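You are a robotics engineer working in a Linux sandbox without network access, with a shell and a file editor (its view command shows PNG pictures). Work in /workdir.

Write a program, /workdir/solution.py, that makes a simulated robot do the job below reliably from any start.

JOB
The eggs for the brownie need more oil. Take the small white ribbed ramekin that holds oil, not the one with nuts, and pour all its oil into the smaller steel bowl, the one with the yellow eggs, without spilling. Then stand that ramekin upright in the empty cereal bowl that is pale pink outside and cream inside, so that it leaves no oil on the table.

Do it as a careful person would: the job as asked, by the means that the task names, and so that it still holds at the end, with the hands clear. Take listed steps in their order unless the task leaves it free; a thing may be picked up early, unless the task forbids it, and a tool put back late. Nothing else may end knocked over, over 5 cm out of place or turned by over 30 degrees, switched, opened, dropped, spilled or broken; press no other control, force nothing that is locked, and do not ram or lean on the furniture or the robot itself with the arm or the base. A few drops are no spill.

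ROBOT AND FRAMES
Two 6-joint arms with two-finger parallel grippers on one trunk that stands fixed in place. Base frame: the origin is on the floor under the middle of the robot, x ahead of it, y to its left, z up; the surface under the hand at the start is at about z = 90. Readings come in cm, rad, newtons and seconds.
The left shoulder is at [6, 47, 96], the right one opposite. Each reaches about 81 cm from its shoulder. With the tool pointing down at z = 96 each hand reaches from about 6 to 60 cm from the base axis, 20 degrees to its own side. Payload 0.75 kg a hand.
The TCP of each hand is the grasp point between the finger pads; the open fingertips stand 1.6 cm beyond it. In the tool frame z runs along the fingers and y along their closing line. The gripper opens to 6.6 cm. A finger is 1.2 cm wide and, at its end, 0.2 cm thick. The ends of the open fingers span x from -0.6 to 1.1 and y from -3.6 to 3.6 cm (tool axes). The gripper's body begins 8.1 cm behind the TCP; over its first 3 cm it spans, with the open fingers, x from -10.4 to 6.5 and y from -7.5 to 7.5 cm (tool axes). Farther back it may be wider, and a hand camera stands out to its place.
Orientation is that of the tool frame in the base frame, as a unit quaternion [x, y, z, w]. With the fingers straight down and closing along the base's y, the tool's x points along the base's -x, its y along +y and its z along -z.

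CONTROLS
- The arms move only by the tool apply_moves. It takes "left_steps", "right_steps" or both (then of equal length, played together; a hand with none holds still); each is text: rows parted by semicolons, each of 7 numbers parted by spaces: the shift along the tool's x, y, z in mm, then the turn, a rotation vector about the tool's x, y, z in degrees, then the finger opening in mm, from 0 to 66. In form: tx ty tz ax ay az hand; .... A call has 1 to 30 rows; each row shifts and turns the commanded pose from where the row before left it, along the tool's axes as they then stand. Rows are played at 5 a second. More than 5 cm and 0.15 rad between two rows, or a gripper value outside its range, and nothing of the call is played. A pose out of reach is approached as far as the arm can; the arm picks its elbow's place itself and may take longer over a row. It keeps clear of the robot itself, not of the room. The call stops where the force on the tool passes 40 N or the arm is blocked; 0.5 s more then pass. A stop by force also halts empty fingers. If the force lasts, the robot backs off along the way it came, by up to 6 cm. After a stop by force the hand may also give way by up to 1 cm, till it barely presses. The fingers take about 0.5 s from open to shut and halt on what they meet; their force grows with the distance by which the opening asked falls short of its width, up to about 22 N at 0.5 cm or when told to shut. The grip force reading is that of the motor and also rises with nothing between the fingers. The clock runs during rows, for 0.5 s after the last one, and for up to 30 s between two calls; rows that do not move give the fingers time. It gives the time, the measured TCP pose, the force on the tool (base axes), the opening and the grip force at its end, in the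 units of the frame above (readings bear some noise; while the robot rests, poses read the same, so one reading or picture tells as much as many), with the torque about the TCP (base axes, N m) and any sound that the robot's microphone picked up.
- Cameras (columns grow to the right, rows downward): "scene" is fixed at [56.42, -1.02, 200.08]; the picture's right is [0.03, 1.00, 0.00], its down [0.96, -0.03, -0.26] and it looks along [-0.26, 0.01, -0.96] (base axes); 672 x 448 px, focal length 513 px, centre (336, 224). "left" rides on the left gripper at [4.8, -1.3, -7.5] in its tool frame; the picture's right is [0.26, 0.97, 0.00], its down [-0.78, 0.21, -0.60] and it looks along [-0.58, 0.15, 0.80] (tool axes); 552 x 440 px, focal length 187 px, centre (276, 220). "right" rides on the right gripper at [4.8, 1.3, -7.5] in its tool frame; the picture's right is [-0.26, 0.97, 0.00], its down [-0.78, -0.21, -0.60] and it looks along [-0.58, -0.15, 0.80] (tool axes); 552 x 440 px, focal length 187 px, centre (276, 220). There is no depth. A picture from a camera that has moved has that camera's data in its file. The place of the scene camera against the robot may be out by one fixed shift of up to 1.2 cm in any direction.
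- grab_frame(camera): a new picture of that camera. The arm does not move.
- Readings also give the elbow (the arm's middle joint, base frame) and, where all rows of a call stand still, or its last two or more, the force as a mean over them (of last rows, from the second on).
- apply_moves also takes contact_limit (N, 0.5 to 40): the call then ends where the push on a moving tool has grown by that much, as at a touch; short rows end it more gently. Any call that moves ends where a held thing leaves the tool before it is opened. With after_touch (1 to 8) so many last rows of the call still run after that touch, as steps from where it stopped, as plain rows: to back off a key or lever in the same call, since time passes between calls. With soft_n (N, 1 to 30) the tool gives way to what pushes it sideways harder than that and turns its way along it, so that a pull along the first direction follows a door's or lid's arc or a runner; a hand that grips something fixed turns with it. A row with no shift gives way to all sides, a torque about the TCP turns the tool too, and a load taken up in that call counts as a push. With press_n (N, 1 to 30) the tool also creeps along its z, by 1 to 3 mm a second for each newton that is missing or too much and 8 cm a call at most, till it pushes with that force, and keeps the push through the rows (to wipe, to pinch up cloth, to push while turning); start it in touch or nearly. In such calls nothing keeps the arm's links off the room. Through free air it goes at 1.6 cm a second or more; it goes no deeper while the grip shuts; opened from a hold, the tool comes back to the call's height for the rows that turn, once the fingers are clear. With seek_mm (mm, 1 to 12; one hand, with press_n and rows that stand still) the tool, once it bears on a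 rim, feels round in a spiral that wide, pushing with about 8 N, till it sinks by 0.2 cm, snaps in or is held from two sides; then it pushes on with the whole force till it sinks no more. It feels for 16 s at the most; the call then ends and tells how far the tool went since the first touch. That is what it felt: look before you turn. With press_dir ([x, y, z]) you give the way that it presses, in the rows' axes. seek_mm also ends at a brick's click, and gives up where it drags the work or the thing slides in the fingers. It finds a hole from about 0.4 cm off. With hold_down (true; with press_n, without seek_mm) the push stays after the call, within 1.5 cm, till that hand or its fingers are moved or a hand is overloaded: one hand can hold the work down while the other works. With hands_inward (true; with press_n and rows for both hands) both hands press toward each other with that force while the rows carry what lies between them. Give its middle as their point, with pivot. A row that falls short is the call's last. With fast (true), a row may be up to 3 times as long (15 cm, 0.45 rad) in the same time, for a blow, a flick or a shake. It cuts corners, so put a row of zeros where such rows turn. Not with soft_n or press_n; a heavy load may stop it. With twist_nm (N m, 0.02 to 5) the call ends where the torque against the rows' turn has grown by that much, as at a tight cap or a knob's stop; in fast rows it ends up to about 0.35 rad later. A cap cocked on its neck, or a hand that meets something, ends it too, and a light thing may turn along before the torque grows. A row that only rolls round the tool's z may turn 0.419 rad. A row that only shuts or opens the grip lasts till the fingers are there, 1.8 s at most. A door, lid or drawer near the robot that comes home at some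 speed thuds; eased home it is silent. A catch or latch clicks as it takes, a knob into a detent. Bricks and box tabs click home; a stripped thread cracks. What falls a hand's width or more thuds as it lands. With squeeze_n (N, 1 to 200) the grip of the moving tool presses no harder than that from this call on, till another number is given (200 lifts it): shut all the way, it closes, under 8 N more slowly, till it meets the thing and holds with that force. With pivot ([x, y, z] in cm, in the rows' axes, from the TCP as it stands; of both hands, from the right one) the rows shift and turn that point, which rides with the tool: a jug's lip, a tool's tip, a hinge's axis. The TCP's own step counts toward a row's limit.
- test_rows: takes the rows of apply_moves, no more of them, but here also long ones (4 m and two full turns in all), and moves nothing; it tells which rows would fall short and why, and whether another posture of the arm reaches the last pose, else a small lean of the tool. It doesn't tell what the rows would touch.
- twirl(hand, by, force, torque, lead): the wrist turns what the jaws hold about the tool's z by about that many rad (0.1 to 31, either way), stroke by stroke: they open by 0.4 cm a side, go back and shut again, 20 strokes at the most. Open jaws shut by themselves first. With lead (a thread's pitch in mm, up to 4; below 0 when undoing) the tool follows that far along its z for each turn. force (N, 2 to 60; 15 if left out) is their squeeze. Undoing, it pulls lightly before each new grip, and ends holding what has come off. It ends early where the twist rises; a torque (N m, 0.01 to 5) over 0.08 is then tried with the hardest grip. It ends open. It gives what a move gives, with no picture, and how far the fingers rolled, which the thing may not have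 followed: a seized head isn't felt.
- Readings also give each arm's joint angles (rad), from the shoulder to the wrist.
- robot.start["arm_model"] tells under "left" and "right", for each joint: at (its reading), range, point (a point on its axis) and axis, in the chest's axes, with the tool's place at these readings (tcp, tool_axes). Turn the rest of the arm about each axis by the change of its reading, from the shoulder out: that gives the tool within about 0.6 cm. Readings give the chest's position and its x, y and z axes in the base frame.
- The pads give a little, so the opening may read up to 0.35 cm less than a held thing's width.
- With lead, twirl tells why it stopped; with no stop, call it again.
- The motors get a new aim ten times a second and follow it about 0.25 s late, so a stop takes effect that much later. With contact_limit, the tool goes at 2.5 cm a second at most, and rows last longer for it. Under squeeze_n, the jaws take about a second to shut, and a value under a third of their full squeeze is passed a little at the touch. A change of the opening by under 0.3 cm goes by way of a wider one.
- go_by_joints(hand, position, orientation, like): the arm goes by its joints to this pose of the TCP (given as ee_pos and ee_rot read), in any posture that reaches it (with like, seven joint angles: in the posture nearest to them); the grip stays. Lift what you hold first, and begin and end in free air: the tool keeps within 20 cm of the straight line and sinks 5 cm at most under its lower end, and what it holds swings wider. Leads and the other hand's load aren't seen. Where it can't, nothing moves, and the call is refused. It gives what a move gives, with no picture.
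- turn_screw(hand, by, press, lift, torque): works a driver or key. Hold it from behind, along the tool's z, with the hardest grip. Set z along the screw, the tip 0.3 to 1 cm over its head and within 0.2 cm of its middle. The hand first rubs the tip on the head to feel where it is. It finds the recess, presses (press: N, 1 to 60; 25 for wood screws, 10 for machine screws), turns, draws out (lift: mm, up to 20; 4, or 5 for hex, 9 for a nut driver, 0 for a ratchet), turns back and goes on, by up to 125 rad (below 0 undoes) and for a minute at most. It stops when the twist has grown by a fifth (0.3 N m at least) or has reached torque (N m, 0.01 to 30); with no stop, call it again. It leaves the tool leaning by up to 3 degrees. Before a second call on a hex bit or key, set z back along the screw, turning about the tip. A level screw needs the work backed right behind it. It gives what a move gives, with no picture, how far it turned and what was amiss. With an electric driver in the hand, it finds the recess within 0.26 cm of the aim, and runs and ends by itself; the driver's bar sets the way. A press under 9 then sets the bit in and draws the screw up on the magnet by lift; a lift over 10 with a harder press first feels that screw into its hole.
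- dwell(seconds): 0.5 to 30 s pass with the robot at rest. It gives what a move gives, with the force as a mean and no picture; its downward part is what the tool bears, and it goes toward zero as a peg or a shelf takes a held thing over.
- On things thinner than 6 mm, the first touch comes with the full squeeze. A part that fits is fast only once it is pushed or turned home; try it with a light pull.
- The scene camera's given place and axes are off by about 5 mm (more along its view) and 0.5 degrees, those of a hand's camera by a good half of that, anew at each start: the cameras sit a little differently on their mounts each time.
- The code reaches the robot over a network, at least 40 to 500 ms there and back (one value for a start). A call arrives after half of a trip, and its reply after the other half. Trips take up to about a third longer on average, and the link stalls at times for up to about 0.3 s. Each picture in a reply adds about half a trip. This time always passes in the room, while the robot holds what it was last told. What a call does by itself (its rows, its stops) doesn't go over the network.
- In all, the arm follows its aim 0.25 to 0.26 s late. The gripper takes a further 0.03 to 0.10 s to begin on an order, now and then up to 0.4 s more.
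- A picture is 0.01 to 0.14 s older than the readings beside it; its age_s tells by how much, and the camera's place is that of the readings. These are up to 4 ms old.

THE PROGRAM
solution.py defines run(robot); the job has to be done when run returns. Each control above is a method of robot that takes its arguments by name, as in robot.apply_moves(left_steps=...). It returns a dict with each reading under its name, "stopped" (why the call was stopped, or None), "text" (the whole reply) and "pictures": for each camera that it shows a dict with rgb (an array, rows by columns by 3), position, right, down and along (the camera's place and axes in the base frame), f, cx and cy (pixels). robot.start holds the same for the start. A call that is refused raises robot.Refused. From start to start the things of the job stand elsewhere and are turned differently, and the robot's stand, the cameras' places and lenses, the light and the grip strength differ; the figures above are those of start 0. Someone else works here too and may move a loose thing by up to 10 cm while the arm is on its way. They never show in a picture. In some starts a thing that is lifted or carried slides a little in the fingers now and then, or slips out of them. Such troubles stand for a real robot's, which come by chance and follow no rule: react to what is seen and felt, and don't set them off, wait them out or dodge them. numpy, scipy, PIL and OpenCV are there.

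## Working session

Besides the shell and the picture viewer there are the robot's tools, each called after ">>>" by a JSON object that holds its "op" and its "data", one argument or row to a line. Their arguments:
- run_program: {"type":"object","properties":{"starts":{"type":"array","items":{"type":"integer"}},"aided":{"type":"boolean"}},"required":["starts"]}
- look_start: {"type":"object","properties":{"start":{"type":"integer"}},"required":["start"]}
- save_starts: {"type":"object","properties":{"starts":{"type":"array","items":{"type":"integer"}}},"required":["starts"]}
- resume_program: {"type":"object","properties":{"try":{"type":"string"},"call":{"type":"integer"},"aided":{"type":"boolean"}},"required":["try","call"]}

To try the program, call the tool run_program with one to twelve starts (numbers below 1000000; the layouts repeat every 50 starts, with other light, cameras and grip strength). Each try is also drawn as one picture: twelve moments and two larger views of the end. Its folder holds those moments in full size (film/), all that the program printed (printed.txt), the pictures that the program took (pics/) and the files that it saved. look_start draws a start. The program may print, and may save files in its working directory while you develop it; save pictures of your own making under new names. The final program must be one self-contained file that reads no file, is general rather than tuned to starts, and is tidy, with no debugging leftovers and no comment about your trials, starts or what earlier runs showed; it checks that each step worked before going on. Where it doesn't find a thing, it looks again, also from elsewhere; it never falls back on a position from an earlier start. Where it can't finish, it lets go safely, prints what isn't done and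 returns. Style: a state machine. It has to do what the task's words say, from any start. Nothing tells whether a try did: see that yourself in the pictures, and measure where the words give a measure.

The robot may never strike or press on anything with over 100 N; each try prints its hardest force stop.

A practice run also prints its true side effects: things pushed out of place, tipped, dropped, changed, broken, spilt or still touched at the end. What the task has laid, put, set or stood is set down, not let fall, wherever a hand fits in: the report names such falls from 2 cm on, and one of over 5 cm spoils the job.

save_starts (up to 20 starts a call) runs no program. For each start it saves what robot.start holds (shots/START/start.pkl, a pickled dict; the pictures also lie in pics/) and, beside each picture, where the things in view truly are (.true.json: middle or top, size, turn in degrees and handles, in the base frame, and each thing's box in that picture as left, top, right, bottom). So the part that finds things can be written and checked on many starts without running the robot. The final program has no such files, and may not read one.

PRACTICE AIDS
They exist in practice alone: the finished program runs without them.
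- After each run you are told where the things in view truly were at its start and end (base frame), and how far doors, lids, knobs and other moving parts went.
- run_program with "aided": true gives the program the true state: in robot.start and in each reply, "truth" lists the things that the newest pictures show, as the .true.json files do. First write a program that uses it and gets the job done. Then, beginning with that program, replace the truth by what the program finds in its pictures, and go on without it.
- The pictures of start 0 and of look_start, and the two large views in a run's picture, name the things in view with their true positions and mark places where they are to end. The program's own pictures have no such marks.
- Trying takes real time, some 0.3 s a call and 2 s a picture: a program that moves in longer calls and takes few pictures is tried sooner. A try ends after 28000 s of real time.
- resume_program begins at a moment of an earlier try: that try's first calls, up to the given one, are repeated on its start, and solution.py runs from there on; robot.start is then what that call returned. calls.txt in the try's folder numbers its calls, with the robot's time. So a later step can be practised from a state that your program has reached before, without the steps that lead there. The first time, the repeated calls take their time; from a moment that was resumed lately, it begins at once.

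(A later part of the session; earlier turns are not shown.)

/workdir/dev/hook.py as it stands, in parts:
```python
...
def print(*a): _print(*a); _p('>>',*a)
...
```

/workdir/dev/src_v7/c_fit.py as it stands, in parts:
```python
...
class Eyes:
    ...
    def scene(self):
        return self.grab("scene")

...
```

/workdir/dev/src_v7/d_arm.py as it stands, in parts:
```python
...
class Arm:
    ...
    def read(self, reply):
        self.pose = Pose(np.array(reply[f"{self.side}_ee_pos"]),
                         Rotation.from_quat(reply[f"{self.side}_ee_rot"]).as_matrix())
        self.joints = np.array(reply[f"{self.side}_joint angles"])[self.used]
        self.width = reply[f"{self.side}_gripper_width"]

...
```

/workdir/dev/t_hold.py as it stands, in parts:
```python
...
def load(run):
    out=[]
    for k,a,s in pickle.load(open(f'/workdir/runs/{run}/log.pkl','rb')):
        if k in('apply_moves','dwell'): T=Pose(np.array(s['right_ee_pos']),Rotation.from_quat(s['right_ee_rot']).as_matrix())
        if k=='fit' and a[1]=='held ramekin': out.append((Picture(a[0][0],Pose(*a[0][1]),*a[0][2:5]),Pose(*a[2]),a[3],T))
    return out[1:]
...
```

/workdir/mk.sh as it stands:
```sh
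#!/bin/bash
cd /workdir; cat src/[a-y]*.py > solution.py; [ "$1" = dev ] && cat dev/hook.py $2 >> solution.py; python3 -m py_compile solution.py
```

```bash
cd /workdir && cat src/a_head.py src/b_find.py src/c_fit.py; cat dev/hook.py
```

```text
"""Pour the ramekin of oil into the egg bowl, then stand the ramekin in the cereal bowl.

The ramekin is wider than the gripper opens, so the right hand pinches its wall, with the
fingers leaning away from the shoulder for reach. The scene camera finds the vessels; the hand
camera then measures them against the fingers. Lengths are in cm, in the base frame. A vessel's
frame has its origin in the middle of the rim and its z along the vessel's axis.
"""
from collections import namedtuple
from contextlib import suppress
from itertools import takewhile

import cv2
import numpy as np
from scipy.spatial.transform import Rotation

UP = np.array([0.0, 0.0, 1.0])
FINGERS_DOWN = np.diag([-1.0, 1.0, -1.0])
TABLE_Z = 90.0


class Setback(Exception):
    """A step did not work out."""


# ---------------------------------------------------------------- geometry

def unit(v):
    return v / np.maximum(np.linalg.norm(v, axis=-1, keepdims=True), 1e-9)


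def turn(axis, degrees):
    return Rotation.from_rotvec(np.radians(degrees) * np.asarray(axis, float)).as_matrix()


def heading(degrees):
    return np.array([np.cos(np.radians(degrees)), np.sin(np.radians(degrees)), 0.0])


def azimuth(v):
    return np.degrees(np.arctan2(v[1], v[0]))


def angle_between(a, b):
    return float(np.degrees(np.arccos(np.clip(a @ b, -1.0, 1.0))))


def flat_distance(a, b):
    return np.linalg.norm((a - b)[..., :2], axis=-1)


class Pose(namedtuple("Pose", "p R")):
    @property
    def axis(self):
        return self.R[:, 2]

    def __matmul__(self, other):
        return Pose(self.p + self.R @ other.p, self.R @ other.R)

    def inverse(self):
        return Pose(-self.R.T @ self.p, self.R.T)

    def place(self, points):
        return self.p + points @ self.R.T

    def shifted(self, by):
        return Pose(self.p + by, self.R)

    def step_to(self, other):
        """Shift and rotation vector, in this pose's axes, that lead to the other pose."""
        step = self.inverse() @ other
        return step.p, Rotation.from_matrix(step.R).as_rotvec()

    def toward(self, other, share):
        shift, spin = self.step_to(other)
        return self @ Pose(share * shift, Rotation.from_rotvec(share * spin).as_matrix())


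def standing(centre, bearing, axis=UP):
    """The frame of a vessel with this axis, turned so that its x points along the bearing."""
    return Pose(centre, turn(unit(np.cross(UP, axis)), angle_between(UP, axis)) @ turn(UP, bearing))


class Picture(namedtuple("Picture", "rgb camera f cx cy blocked", defaults=[None])):
    def behind(self, points):
        """The same picture, less the part that a thing with these corners blocks."""
        blocked = np.zeros(self.rgb.shape[:2], np.uint8)
        cv2.fillConvexPoly(blocked, cv2.convexHull(self.project(points).T.astype(np.int32)), 1)
        return self._replace(blocked=cv2.dilate(blocked, np.ones((9, 9))))

    def shows(self, points):
        clear = np.ones(self.rgb.shape[:2], np.uint8) if self.blocked is None else 1 - self.blocked
        return sample(clear, *self.project(points[None]))[0] > 0

    def project(self, points):
        """Pixel of each point; points behind the camera land far outside the picture."""
        right, down, depth = np.moveaxis(self.camera.inverse().place(points), -1, 0)
        scale = self.f / np.maximum(depth, 0.5)
        return np.where(depth > 0.5, [self.cx + scale * right, self.cy + scale * down], -1e3)


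def sample(image, u, v, border=cv2.BORDER_CONSTANT):
    return cv2.remap(image, u.astype(np.float32), v.astype(np.float32), cv2.INTER_LINEAR,
                     borderMode=border)


# ---------------------------------------------------------------- finding vessels from above

# A vessel: its rim's height and radius, the radii of the edges at that rim, how clearly these
# must show, and the kind of colour that must fill some share of its mouth. The empty ramekin is
# looked for at the height that it has in the cereal bowl.
Vessel = namedtuple("Vessel", "height radius edges clarity colour share")
VESSELS = {
    "full ramekin": Vessel(4.6, 4.5, (3.85, 4.45), 0.62, "olive", 0.3),
    "empty ramekin": Vessel(6.3, 4.5, (3.85, 4.45), 0.62, "pale", 0.8),
    "egg bowl": Vessel(9.6, 11.0, (9.9, 10.9), 0.5, "yellow", 0.12),
    "cereal bowl": Vessel(6.1, 6.75, (6.7,), 0.4, "cream", 0.6),
    "large bowl": Vessel(11.9, 14.0, (13.0, 14.0), 0.3, "brown", 0.4),
    "cake tin": Vessel(7.5, 10.5, (10.0, 10.4), 0.52, "dark", 0.8),
}


def contrast_channels(rgb):
    """Brightness, redness and yellowness, on a scale that the exposure does not change."""
    rgb = np.log(rgb.astype(np.float32) + 25.0)
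    grey = rgb.mean(axis=2)
    return np.dstack([grey, 1.2 * (rgb[..., 0] - rgb[..., 1]), 1.5 * (grey - rgb[..., 2])])


def edge_field(rgb):
    """The edge direction at each pixel as a doubled angle; faint and strong edges count alike."""
    smooth = cv2.GaussianBlur(contrast_channels(rgb), (0, 0), 0.8) / 32.0
    du, dv = cv2.Scharr(smooth, -1, 1, 0), cv2.Scharr(smooth, -1, 0, 1)
    uu, vv, uv = (product.sum(axis=2) for product in (du * du, dv * dv, du * dv))
    return np.array([uu - vv, 2 * uv]) / (uu + vv + 0.012 ** 2)


def ring_kernels(radii):
    half = int(max(radii)) + 4
    v, u = np.mgrid[-half:half + 1, -half:half + 1]
    distance, angle = np.hypot(u, v), np.arctan2(v, u)
    ring = sum(np.exp(-0.5 * ((distance - radius) / 0.6) ** 2) for radius in radii)
    return np.array([np.cos(2 * angle), np.sin(2 * angle)]) * ring / ring.sum()


def rim_candidates(picture, vessel, last_seen=None, count=6, cell=0.2):
    """The places where the picture best shows a level circle like this vessel's rim.

    Lower edges of a vessel can show as clearly as its rim, so the place last seen is favoured.
    """
    x, y = np.mgrid[10.0:90.0:cell, -65.0:65.0:cell]
    grid = np.dstack([x, y, np.full_like(x, TABLE_Z + vessel.height)])
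    pixels = picture.project(grid)
    field = edge_field(sample(picture.rgb, *pixels, cv2.BORDER_REPLICATE))
    field *= sample(np.ones(picture.rgb.shape[:2], np.float32), *pixels)
    clarity = sum(cv2.filter2D(part, -1, kernel, borderType=cv2.BORDER_CONSTANT)
                  for part, kernel in zip(field, ring_kernels(np.array(vessel.edges) / cell)))
    if last_seen is not None:
        clarity[flat_distance(grid, last_seen) < 0.7] *= 1.2
    for _ in range(count):
        row, column = np.unravel_index(np.argmax(clarity), clarity.shape)
        yield grid[row, column], float(clarity[row, column])
        cv2.circle(clarity, (int(column), int(row)), int(0.7 * vessel.radius / cell), -1.0, -1)


def table_colour(picture):
    """The colour of the bare white table, which tells the camera's brightness and cast."""
    x, y = np.mgrid[32.0:75.0, -50.0:50.0]
    pixels = picture.project(np.dstack([x, y, np.full_like(x, TABLE_Z)]))
    colours = sample(picture.rgb, *pixels).reshape(-1, 3).astype(float)
    colours = colours[colours.min(axis=1) > 0.75 * colours.max(axis=1)]
    if len(colours) < 20:
        return np.full(3, 190.0)
    light = colours.sum(axis=1)
    return np.median(colours[light >= 0.8 * np.percentile(light, 90)], axis=0)


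def mouth_colours(picture, pose, radius):
    """The share of a vessel's mouth that shows each kind of colour."""
    r, a = np.meshgrid(0.8 * radius * np.sqrt(np.linspace(0.02, 1, 14)), np.linspace(0, 6.13, 40))
    pixels = picture.project(pose.place(np.dstack([r * np.cos(a), r * np.sin(a), 0 * r])))
    colours = sample(picture.rgb, *pixels).reshape(-1, 3) / table_colour(picture)
    red, green, blue = colours[colours.sum(axis=1) > 0].T
    kinds = {
        "olive": (blue < 0.86 * green) & (blue > 0.4 * green) & (abs(red - green) < 0.13 * green),
        "yellow": (blue < 0.45 * green) & (red > 0.98 * green) & (red < 1.55 * green),
        "brown": (red > 1.2 * green) & (blue > 0.5 * green),
        "cream": (green > 0.62) & (blue > 0.8 * green) & (blue < 0.99 * red),
        "pale": (green > 0.5) & (blue > 0.88 * green) & (red < 1.12 * green),
        "dark": (green < 0.55) & (blue > 0.88 * green) & (red < 1.12 * green),
    }
    return {kind: mask.sum() / max(len(mask), 1) for kind, mask in kinds.items()}


def find(picture, name, last_seen=None):
    """The middle of the vessel's rim, or None. Where it was last seen, part of the rim will do."""
    vessel = VESSELS[name]
    for centre, clarity in rim_candidates(picture, vessel, last_seen):
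        if last_seen is not None and flat_distance(centre, last_seen) < 0.7 and clarity > 0.3:
            return centre
        if clarity > vessel.clarity:
            colours = mouth_colours(picture, standing(centre, 0.0), vessel.radius)
            if colours[vessel.colour] > vessel.share:
                return centre
    return None


# ---------------------------------------------------------------- measuring with the hand camera

# The shade of an edge tells how its inner side differs from its outer side.
LESS_RED, LIGHTER, ANY, DARKER = -2, -1, 0, 1
SHADES, DIRECTIONS = 5, 12


class Arc(namedtuple("Arc", "radius height rounding span shade count")):
    """A level edge of a vessel. Its span counts in degrees either way from the point nearest the
    eye; a rounded edge shows that much toward the middle."""

    def points(self, eye):
        half = np.linspace(*self.span, 2 * self.count + 1)[1::2]
        for angle in azimuth(eye) + np.r_[-half, half]:
            point, along = self.radius * heading(angle) + self.height * UP, heading(angle + 90)
            yield point + self.rounding * unit(np.cross(eye - point, along)), along, self.shade


class Wall(namedtuple("Wall", "radius top bottom count")):
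    """The two upright edges that a round wall shows to the eye."""

    def points(self, eye):
        aside = np.degrees(np.arccos(min(self.radius / np.hypot(*eye[:2]), 1.0)))
        for angle in (azimuth(eye) - aside, azimuth(eye) + aside):
            for height in np.linspace(self.top, self.bottom, self.count):
                yield self.radius * heading(angle) + height * UP, UP, ANY


class FingerEdge(namedtuple("FingerEdge", "begin end")):
    """A straight edge of the open finger on the tool's +y side, and its twin on the other."""

    def points(self, eye):
        ends = np.array(self)
        for begin, end in (ends, ends[::-1] * [1, -1, 1]):
            for point in np.linspace(begin, end, 12)[1:-1]:
                yield point, unit(end - begin), DARKER


NEAR_LIP = Arc(4.22, -0.28, 0.28, (0, 50), DARKER, 16)
FAR_LIP = Arc(4.15, -0.05, 0.10, (60, 180), DARKER, 10)
OUTER_LIP = Arc(4.28, -0.17, -0.17, (62, 180), ANY, 16)
COLLAR = Arc(4.41, -0.91, 0.0, (0, 45), ANY, 10)
FOOT = Arc(4.32, -4.56, 0.0, (0, 55), LIGHTER, 14)
OIL = Arc(4.01, -3.23, 0.0, (100, 180), DARKER, 12)
RAMEKIN_WALLS = (Wall(4.47, -0.3, -0.75, 6), Wall(4.33, -1.4, -4.2, 10))
PINK_LIP = Arc(6.55, -0.06, 0.0, (0, 70), LESS_RED, 28)
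CREAM_LIP = Arc(6.55, -0.15, -0.15, (70, 150), ANY, 12)
FLOOR = Arc(3.07, -5.32, 0.0, (0, 180), ANY, 14)
OUTLINES = {
    "full ramekin": (NEAR_LIP, FAR_LIP, OUTER_LIP, COLLAR, *RAMEKIN_WALLS, FOOT, OIL),
    "empty ramekin": (NEAR_LIP, FAR_LIP, OUTER_LIP, COLLAR, *RAMEKIN_WALLS, FOOT),
    "held ramekin": (NEAR_LIP, OUTER_LIP._replace(span=(58, 130)), COLLAR, *RAMEKIN_WALLS,
                     FOOT._replace(span=(0, 62), shade=ANY, count=20)),
    "cereal bowl": (PINK_LIP, CREAM_LIP, FLOOR),
    "fingers": (FingerEdge((1.51, 4.91, -1.64), (0.91, 3.30, 1.60)),
                FingerEdge((0.91, 3.30, 1.60), (-0.11, 3.30, 1.60)),
                FingerEdge((-0.11, 3.30, 1.60), (-2.38, 3.93, -4.73)),
                FingerEdge((1.17, 3.96, -4.45), (1.86, 4.04, -5.18)),
                FingerEdge((1.88, 4.13, -5.52), (1.03, 4.10, -5.54)),
                FingerEdge((-1.86, 4.08, -6.02), (-1.86, 4.08, -6.47))),
}
Sighting = namedtuple("Sighting", "pose score")
# How far off a guess tends to be: cm along, then degrees about, the x, y and z of the thing.
ROUGH = np.array([1.2, 1.2, 1.2, 3.5, 3.5, 0.01])
CLOSE = np.array([0.55, 0.55, 0.55, 4.0, 4.0, 0.01])
IN_FINGERS = np.array([0.3, 0.25, 0.7, 3.0, 7.0, 0.01])
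ON_MOUNT = np.full(6, 0.45)


def edge_maps(rgb, softness):
    """Maps of the sharp edges, one for each direction and shade, stacked top to bottom."""
    channels = contrast_channels(rgb)
    v, u = np.mgrid[-6:7, -6:7]
    maps = []
    for angle in np.arange(DIRECTIONS) * np.pi / DIRECTIONS:
        along, across = u * np.cos(angle) + v * np.sin(angle), v * np.cos(angle) - u * np.sin(angle)
        slope = across * np.exp(-0.5 * ((across / 0.9) ** 2 + (along / 2.5) ** 2))
        flanks = np.exp(-0.5 * ((np.abs(across) - 3.0) ** 2 + along ** 2))
        rise = cv2.filter2D(channels, -1, slope / np.sum(slope * across))
        lighter, redder, edge = rise[..., 0], rise[..., 1], np.linalg.norm(rise, axis=2)
        edge -= 0.8 * cv2.filter2D(edge, -1, flanks / flanks.sum())
        maps += [redder, edge * (lighter < 0), edge, edge * (lighter > 0), -redder]
    maps = np.maximum(np.vstack(maps), 0.0)
    return maps / (maps + softness)


class Template:
    """An outline laid into a picture at some pose, to be tried at small changes of that pose."""

    def __init__(self, picture, outline, pose):
        self.picture, self.pose = picture, pose
        eye = pose.inverse().place(picture.camera.p)
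        marks = [mark for edge in outline for mark in edge.points(eye)]
        self.points, along, shades = (np.array(column) for column in zip(*marks))
        here, ahead = (picture.project(pose.place(self.points + by * along)) for by in (0.0, 0.05))
        sector = np.round(azimuth(ahead - here) * DIRECTIONS / 180)
        reverse, direction = np.divmod(sector, DIRECTIONS)
        self.layers = SHADES * direction + SHADES // 2 + np.where(reverse % 2, -shades, shades)
        shown = picture.shows(pose.place(self.points))
        self.weights = shown / max(shown.sum(), 0.5 * len(shown))

    def scores(self, maps, changes):
        """How well the picture bears out each change (a shift in cm and a turn in degrees)."""
        points = self.points @ turn(changes[:, 3:], 1.0).transpose(0, 2, 1) + changes[:, None, :3]
        u, v = self.picture.project(self.pose.place(points))
        rows = len(self.picture.rgb)
        return (sample(maps, u, v + self.layers * rows) * (v > 0) * (v < rows - 1)) @ self.weights

    def changed(self, change):
        return self.pose @ Pose(change[:3], turn(change[3:], 1.0))


def fit(picture, outline, pose, spread, softness):
    """The pose near this one at which the outline best matches the picture's edges."""
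    sharp = edge_maps(picture.rgb, softness)
    coarse, medium, fine = (cv2.GaussianBlur(cv2.dilate(sharp, np.ones((size, size))), (0, 0), blur)
                            for size, blur in ((5, 2.5), (3, 1.4), (1, 1.0)))
    random = np.random.default_rng(0)
    template = Template(picture, outline, pose)

    def best_of(changes, maps, count):
        rating = template.scores(maps, changes) - 0.001 * np.sum((changes / spread) ** 2, axis=1)
        return changes[np.argsort(-rating)[:count]]

    def climb(maps, change, scatter, rounds=8):
        cover = np.diag(np.minimum(scatter * np.repeat([1, 8], 3), spread) ** 2)
        for _ in range(rounds):
            best = best_of(random.multivariate_normal(change, cover, 160), maps, 16)
            cover = 0.2 * cover + 0.8 * (best - change).T @ (best - change) / len(best)
            change = best.mean(axis=0)
        return change

    seeds = best_of(random.normal(size=(12000, 6)) * spread, coarse, 12)
    peaks = np.array([climb(fine, climb(medium, seed, 0.3), 0.12) for seed in seeds])
    template = Template(picture, outline, template.changed(best_of(peaks, fine, 1)[0]))
    change = climb(fine, np.zeros(6), 0.1, rounds=12)
    return Sighting(template.changed(change), float(template.scores(sharp, change[None])[0]))


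def measure(picture, name, pose, spread, least_score=0.4):
    """A vessel's pose, from a guess that is off by about that spread."""
    best = Sighting(None, least_score)
    for wider in (1.0, 1.5, 2.2):
        seen = fit(picture, OUTLINES[name], pose, wider * spread, softness=0.01)
        shift, spin = pose.step_to(seen.pose)
        change = np.r_[shift, np.degrees(spin[:2]), 0.0]
        if seen.score > best.score and np.all(np.abs(change) < 4 * spread):
            best = seen
        if best.score > 0.55:
            break
    if best.pose is None:
        raise Setback(f"the hand camera does not show the {name} where it should be")
    return best.pose


class Eyes:
    """Takes pictures, and finds from the open fingers how the hand camera sits on its mount."""

    def __init__(self, robot, arm):
        self.robot, self.arm = robot, arm
        self.mount = None

    def grab(self, camera):
        frame = self.robot.grab_frame(camera=camera)["pictures"][camera]
        axes = np.array([frame["right"], frame["down"], frame["along"]]).T
        pose = Pose(np.array(frame["position"]), Rotation.from_matrix(axes).as_matrix())
        return Picture(frame["rgb"], pose, frame["f"], frame["cx"], frame["cy"])

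    def scene(self):
        return self.grab("scene")

    def hand(self):
        picture, tool = self.grab(self.arm.side), self.arm.pose
        if self.mount is None:
            fingers = fit(picture, OUTLINES["fingers"], tool, ON_MOUNT, softness=0.04)
            if fingers.score < 0.5:
                raise Setback("the hand camera does not show the open fingers")
            self.mount = picture.camera.inverse() @ tool @ fingers.pose.inverse() @ picture.camera
        return picture._replace(camera=picture.camera @ self.mount)




# ======== development hook
import pickle as _pk
np.set_printoptions(precision=2, suppress=True, linewidth=200)
_LOG=[]; _OUT=[]; _run=run; _fit=fit; _find=find; _move=Arm.move; _last={}; _mc=mouth_colours
def _p(*a): _OUT.append(' '.join(str(x) for x in a))
def _tr(r): return [(t['name'][:6],t['centre'],t['tilt']) for t in r.get('truth',[]) if t['name'] in ('oil dish','cereal bowl')]
class _Rob:
    def __init__(s,r): s._r=r; s.start=r.start; s.Refused=r.Refused; s.n=0
    def __getattr__(s,k):
        f=getattr(s._r,k)
        def g(**kw):
            r=f(**kw); s.n+=1; _LOG.append((k,kw,r)); _last['n']=s.n
            if 't' in r: _last['r']=r
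            if r['stopped'] or 'sound' in r['text'] or 'out of reach' in r['text']: _p('!!',s.n,[l for l in r['text'].split('\n') if not l.startswith(('left_','right_','chest','right joints','left joints'))])
            if k=='grab_frame': _p('  pic',s.n,kw['camera'],_tr(r))
            return r
        return g
def fit(picture,outline,pose,spread,softness):
    s=_fit(picture,outline,pose,spread,softness); r=_last['r']
    name=[k for k,v in OUTLINES.items() if v is outline][0]
    T=Pose(np.array(r['right_ee_pos']),Rotation.from_quat(r['right_ee_rot']).as_matrix()); P=T@PINCHES[0].inverse()
    _LOG.append(('fit',((picture.rgb,tuple(picture.camera),*picture[2:]),name,tuple(pose),spread),(tuple(s.pose),s.score)))
    _p('    fit',name[:4],s.pose.p,'d',s.pose.p-pose.p,'ax',np.degrees(s.pose.axis[:2]).round(1),'sc %.2f'%s.score,*(('hold',s.pose.inverse().place(T.p),np.degrees(P.R.T@s.pose.axis)[:2].round(1)) if name[0]=='h' else ()))
    return s
def find(picture,name,last=None):
    c=_find(picture,name,last)
    if name not in ('large bowl','cake tin'): _p('    find',name[:4],c if c is None else c[:2])
    return c
def _mv(self,*poses,**k):
    try: return _move(self,*poses,**k)
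    finally:
        r=_last.get('r') or self.robot.start
        _p(' mv',_last.get('n'),self.side[0],'t',r['t'],poses[-1].p.round(1),'err',self.pose.p-poses[-1].p,'F',np.round(r[self.side+'_force']),'w',self.width,'el %.2f'%self.joints[2],'lead',(1000*self.leads[:,1:3].T).round().astype(int).ravel())
Arm.move=_mv
def _wrap(n,f):
    def g(self,*a,**k): _p('==',n,*(('lean',round(angle_between(self.pinch.axis,-UP))) if n=='grasp' else ())); return f(self,*a,**k)
    g.__name__=n; return g
for _n in ('survey','approach','grasp','lift','carry','pour','drain','level','aim','set_down','verify','straighten','withdraw','recover','put_back'):
    if hasattr(Job,_n): setattr(Job,_n,_wrap(_n,getattr(Job,_n)))
_grip=Arm.grip
def _g(self,o,*a,**k):
    peek='truth' in self.robot.start and self.opening==0
    if peek: self.robot.grab_frame(camera='right')
    _grip(self,o,*a,**k)
    if peek: self.robot.grab_frame(camera='right')
Arm.grip=_g
_print=print
def print(*a): _print(*a); _p('>>',*a)
def run(robot):
    _LOG.append(('start',None,robot.start))
    try: _run(_Rob(robot))
    finally:
        _pk.dump(_LOG,open('log.pkl','wb')); open('trace.txt','w').write('\n'.join(_OUT)+'\n')
```

```bash
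cd /workdir && ls runs | tail -40 | tr '\n' ' '; echo; ls runs/019_start25; python3 - <<'E'
import json,glob,numpy as np,re,pickle
rows=[]
for s in range(20):
    t=json.load(open(glob.glob(f'shots/{s}/pics/*scene.true.json')[0]))
    d={x['name']:x.get('centre') or x.get('top') for x in t['things']}
    rows.append((s,d['oil dish'][:2],d['small mixing bowl'][:2],d['pink bowl'][:2]))
for s in range(20,30):
    tr=open(f'runs/019_start{s}/trace.txt').read()
    g=lambda n:[float(v) for v in re.search(r'find '+n+r' *\[([^\]]*)\]',tr).group(1).split()]
    rows.append((s,g('full'),g('egg'),g('cere')))
f=lambda v,sh: np.hypot(v[0]-6,v[1]-sh)
for s,o,e,p in rows: print(s,o,e,p,'R %.0f %.0f %.0f'%(f(o,-47),f(e,-47),f(p,-47)),'L %.0f %.0f %.0f'%(f(o,47),f(e,47),f(p,47)))
E
```

```text
017_start112 017_start116 017_start118 017_start50 017_start51 017_start58 017_start62 017_start65 017_start68 018_start12 018_start152 018_start154 018_start155 018_start157 019_start20 019_start21 019_start22 019_start23 019_start24 019_start25 019_start26 019_start27 019_start28 019_start29 020_start21 020_start22 020_start28 020_start71 021_start154 021_start18 021_start21 021_start22 021_start71 021_start72 022_start18 022_start21 022_start22 022_start29 022_start71 022_start72 
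calls.txt
film
film.png
pics
printed.txt
solution.pyTraceback (most recent call last):
  File "<stdin>", line 8, in <module>
FileNotFoundError: [Errno 2] No such file or directory: 'runs/019_start20/trace.txt'
```

>>> {"op": "save_starts", "data": {
  "starts": [20,21,22,23,24,25,26,27,28,29]
}}

```text
shots/20: start.pkl, pics/000_scene.true.json, pics/000_right.true.json, pics/000_left.true.json
shots/21: start.pkl, pics/000_scene.true.json, pics/000_right.true.json, pics/000_left.true.json
shots/22: start.pkl, pics/000_scene.true.json, pics/000_right.true.json, pics/000_left.true.json
shots/23: start.pkl, pics/000_scene.true.json, pics/000_right.true.json, pics/000_left.true.json
shots/24: start.pkl, pics/000_scene.true.json, pics/000_right.true.json, pics/000_left.true.json
shots/25: start.pkl, pics/000_scene.true.json, pics/000_right.true.json, pics/000_left.true.json
shots/26: start.pkl, pics/000_scene.true.json, pics/000_right.true.json, pics/000_left.true.json
shots/27: start.pkl, pics/000_scene.true.json, pics/000_right.true.json, pics/000_left.true.json
shots/28: start.pkl, pics/000_scene.true.json, pics/000_right.true.json, pics/000_left.true.json
shots/29: start.pkl, pics/000_scene.true.json, pics/000_right.true.json, pics/000_left.true.json
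```

```bash
cd /workdir && python3 - <<'E'
import json,glob,numpy as np,re,pickle
rows=[]
for s in range(30):
    t=json.load(open(glob.glob(f'shots/{s}/pics/*scene.true.json')[0]))
    d={x['name']:x.get('centre') or x.get('top') for x in t['things']}
    rows.append((s,d['oil dish'][:2],d['small mixing bowl'][:2],d['pink bowl'][:2]))
f=lambda v,sh: np.hypot(v[0]-6,v[1]-sh)
for s,o,e,p in rows: print(s,o,e,p,'R %.0f %.0f %.0f'%(f(o,-47),f(e,-47),f(p,-47)),'L %.0f %.0f %.0f'%(f(o,47),f(e,47),f(p,47)))
E
```

```text
0 [30.8, 9.0] [48.2, 13.9] [51.8, -7.0] R 61 74 61 L 45 54 71
1 [36.0, -0.3] [53.2, 8.9] [50.9, -13.2] R 56 73 56 L 56 61 75
2 [30.3, 1.4] [48.2, 3.9] [54.9, -16.0] R 54 66 58 L 52 60 80
3 [35.8, -0.9] [53.2, 8.9] [61.6, -12.5] R 55 73 65 L 56 61 81
4 [30.0, -1.2] [48.2, 8.9] [57.3, -12.4] R 52 70 62 L 54 57 78
5 [30.0, -8.7] [48.2, 8.9] [54.6, -14.5] R 45 70 58 L 61 57 78
6 [35.0, -12.5] [53.2, 3.9] [59.5, -16.5] R 45 69 62 L 66 64 83
7 [30.4, 9.0] [48.2, 3.9] [48.1, -18.1] R 61 66 51 L 45 60 78
8 [37.2, 1.0] [53.2, 8.9] [49.1, -14.4] R 57 73 54 L 56 61 75
9 [35.4, -6.2] [53.2, 3.9] [49.4, -19.0] R 50 69 52 L 61 64 79
10 [33.1, -8.7] [48.2, 8.9] [48.2, -12.0] R 47 70 55 L 62 57 73
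11 [32.2, 1.0] [48.2, 8.9] [58.9, -13.4] R 55 70 63 L 53 57 80
12 [32.2, 6.0] [48.2, 13.9] [42.7, -8.4] R 59 74 53 L 49 54 66
13 [31.1, 3.4] [48.2, 8.9] [44.1, -13.3] R 56 70 51 L 50 57 71
14 [32.2, 1.0] [48.2, 8.9] [53.2, -13.4] R 55 70 58 L 53 57 77
15 [35.9, 6.9] [53.2, 8.9] [43.7, -13.9] R 62 73 50 L 50 61 72
16 [35.2, 0.8] [53.2, 8.9] [53.5, -11.7] R 56 73 59 L 55 61 76
17 [30.7, -4.8] [48.2, 8.9] [49.8, -14.5] R 49 70 55 L 57 57 76
18 [30.7, 10.5] [48.2, 13.9] [40.3, -6.8] R 63 74 53 L 44 54 64
19 [33.1, -9.8] [48.2, 8.9] [52.5, -13.0] R 46 70 58 L 63 57 76
20 [35.5, 4.9] [53.2, 3.9] [62.4, -18.4] R 60 69 63 L 51 64 86
21 [31.3, 18.7] [48.2, 18.9] [58.4, -2.8] R 70 78 69 L 38 51 72
22 [37.2, 6.0] [53.2, 13.9] [45.5, -8.9] R 62 77 55 L 52 58 68
23 [32.2, 6.0] [48.2, 13.9] [48.2, -7.2] R 59 74 58 L 49 54 69
24 [30.6, 4.1] [48.2, 8.9] [51.8, -12.3] R 57 70 57 L 49 57 75
25 [30.9, -0.2] [48.2, 3.9] [48.1, -16.1] R 53 66 52 L 53 60 76
26 [31.2, -16.7] [48.2, 3.9] [52.1, -19.6] R 39 66 54 L 69 60 81
27 [32.2, 1.0] [48.2, 8.9] [53.3, -12.2] R 55 70 59 L 53 57 76
28 [32.2, -4.0] [48.2, 3.9] [39.7, -17.9] R 50 66 45 L 57 60 73
29 [30.4, -25.0] [48.2, -11.1] [54.9, -32.1] R 33 55 51 L 76 72 93
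```

```bash
cd /workdir && ./mk.sh && awk 'length>100' solution.py | wc -l && grep -n -i 'hook\|truth\|pickle\|open(' solution.py; wc -l solution.py; cp solution.py dev/solution_v7.py
```

```text
0
1010 solution.py
```

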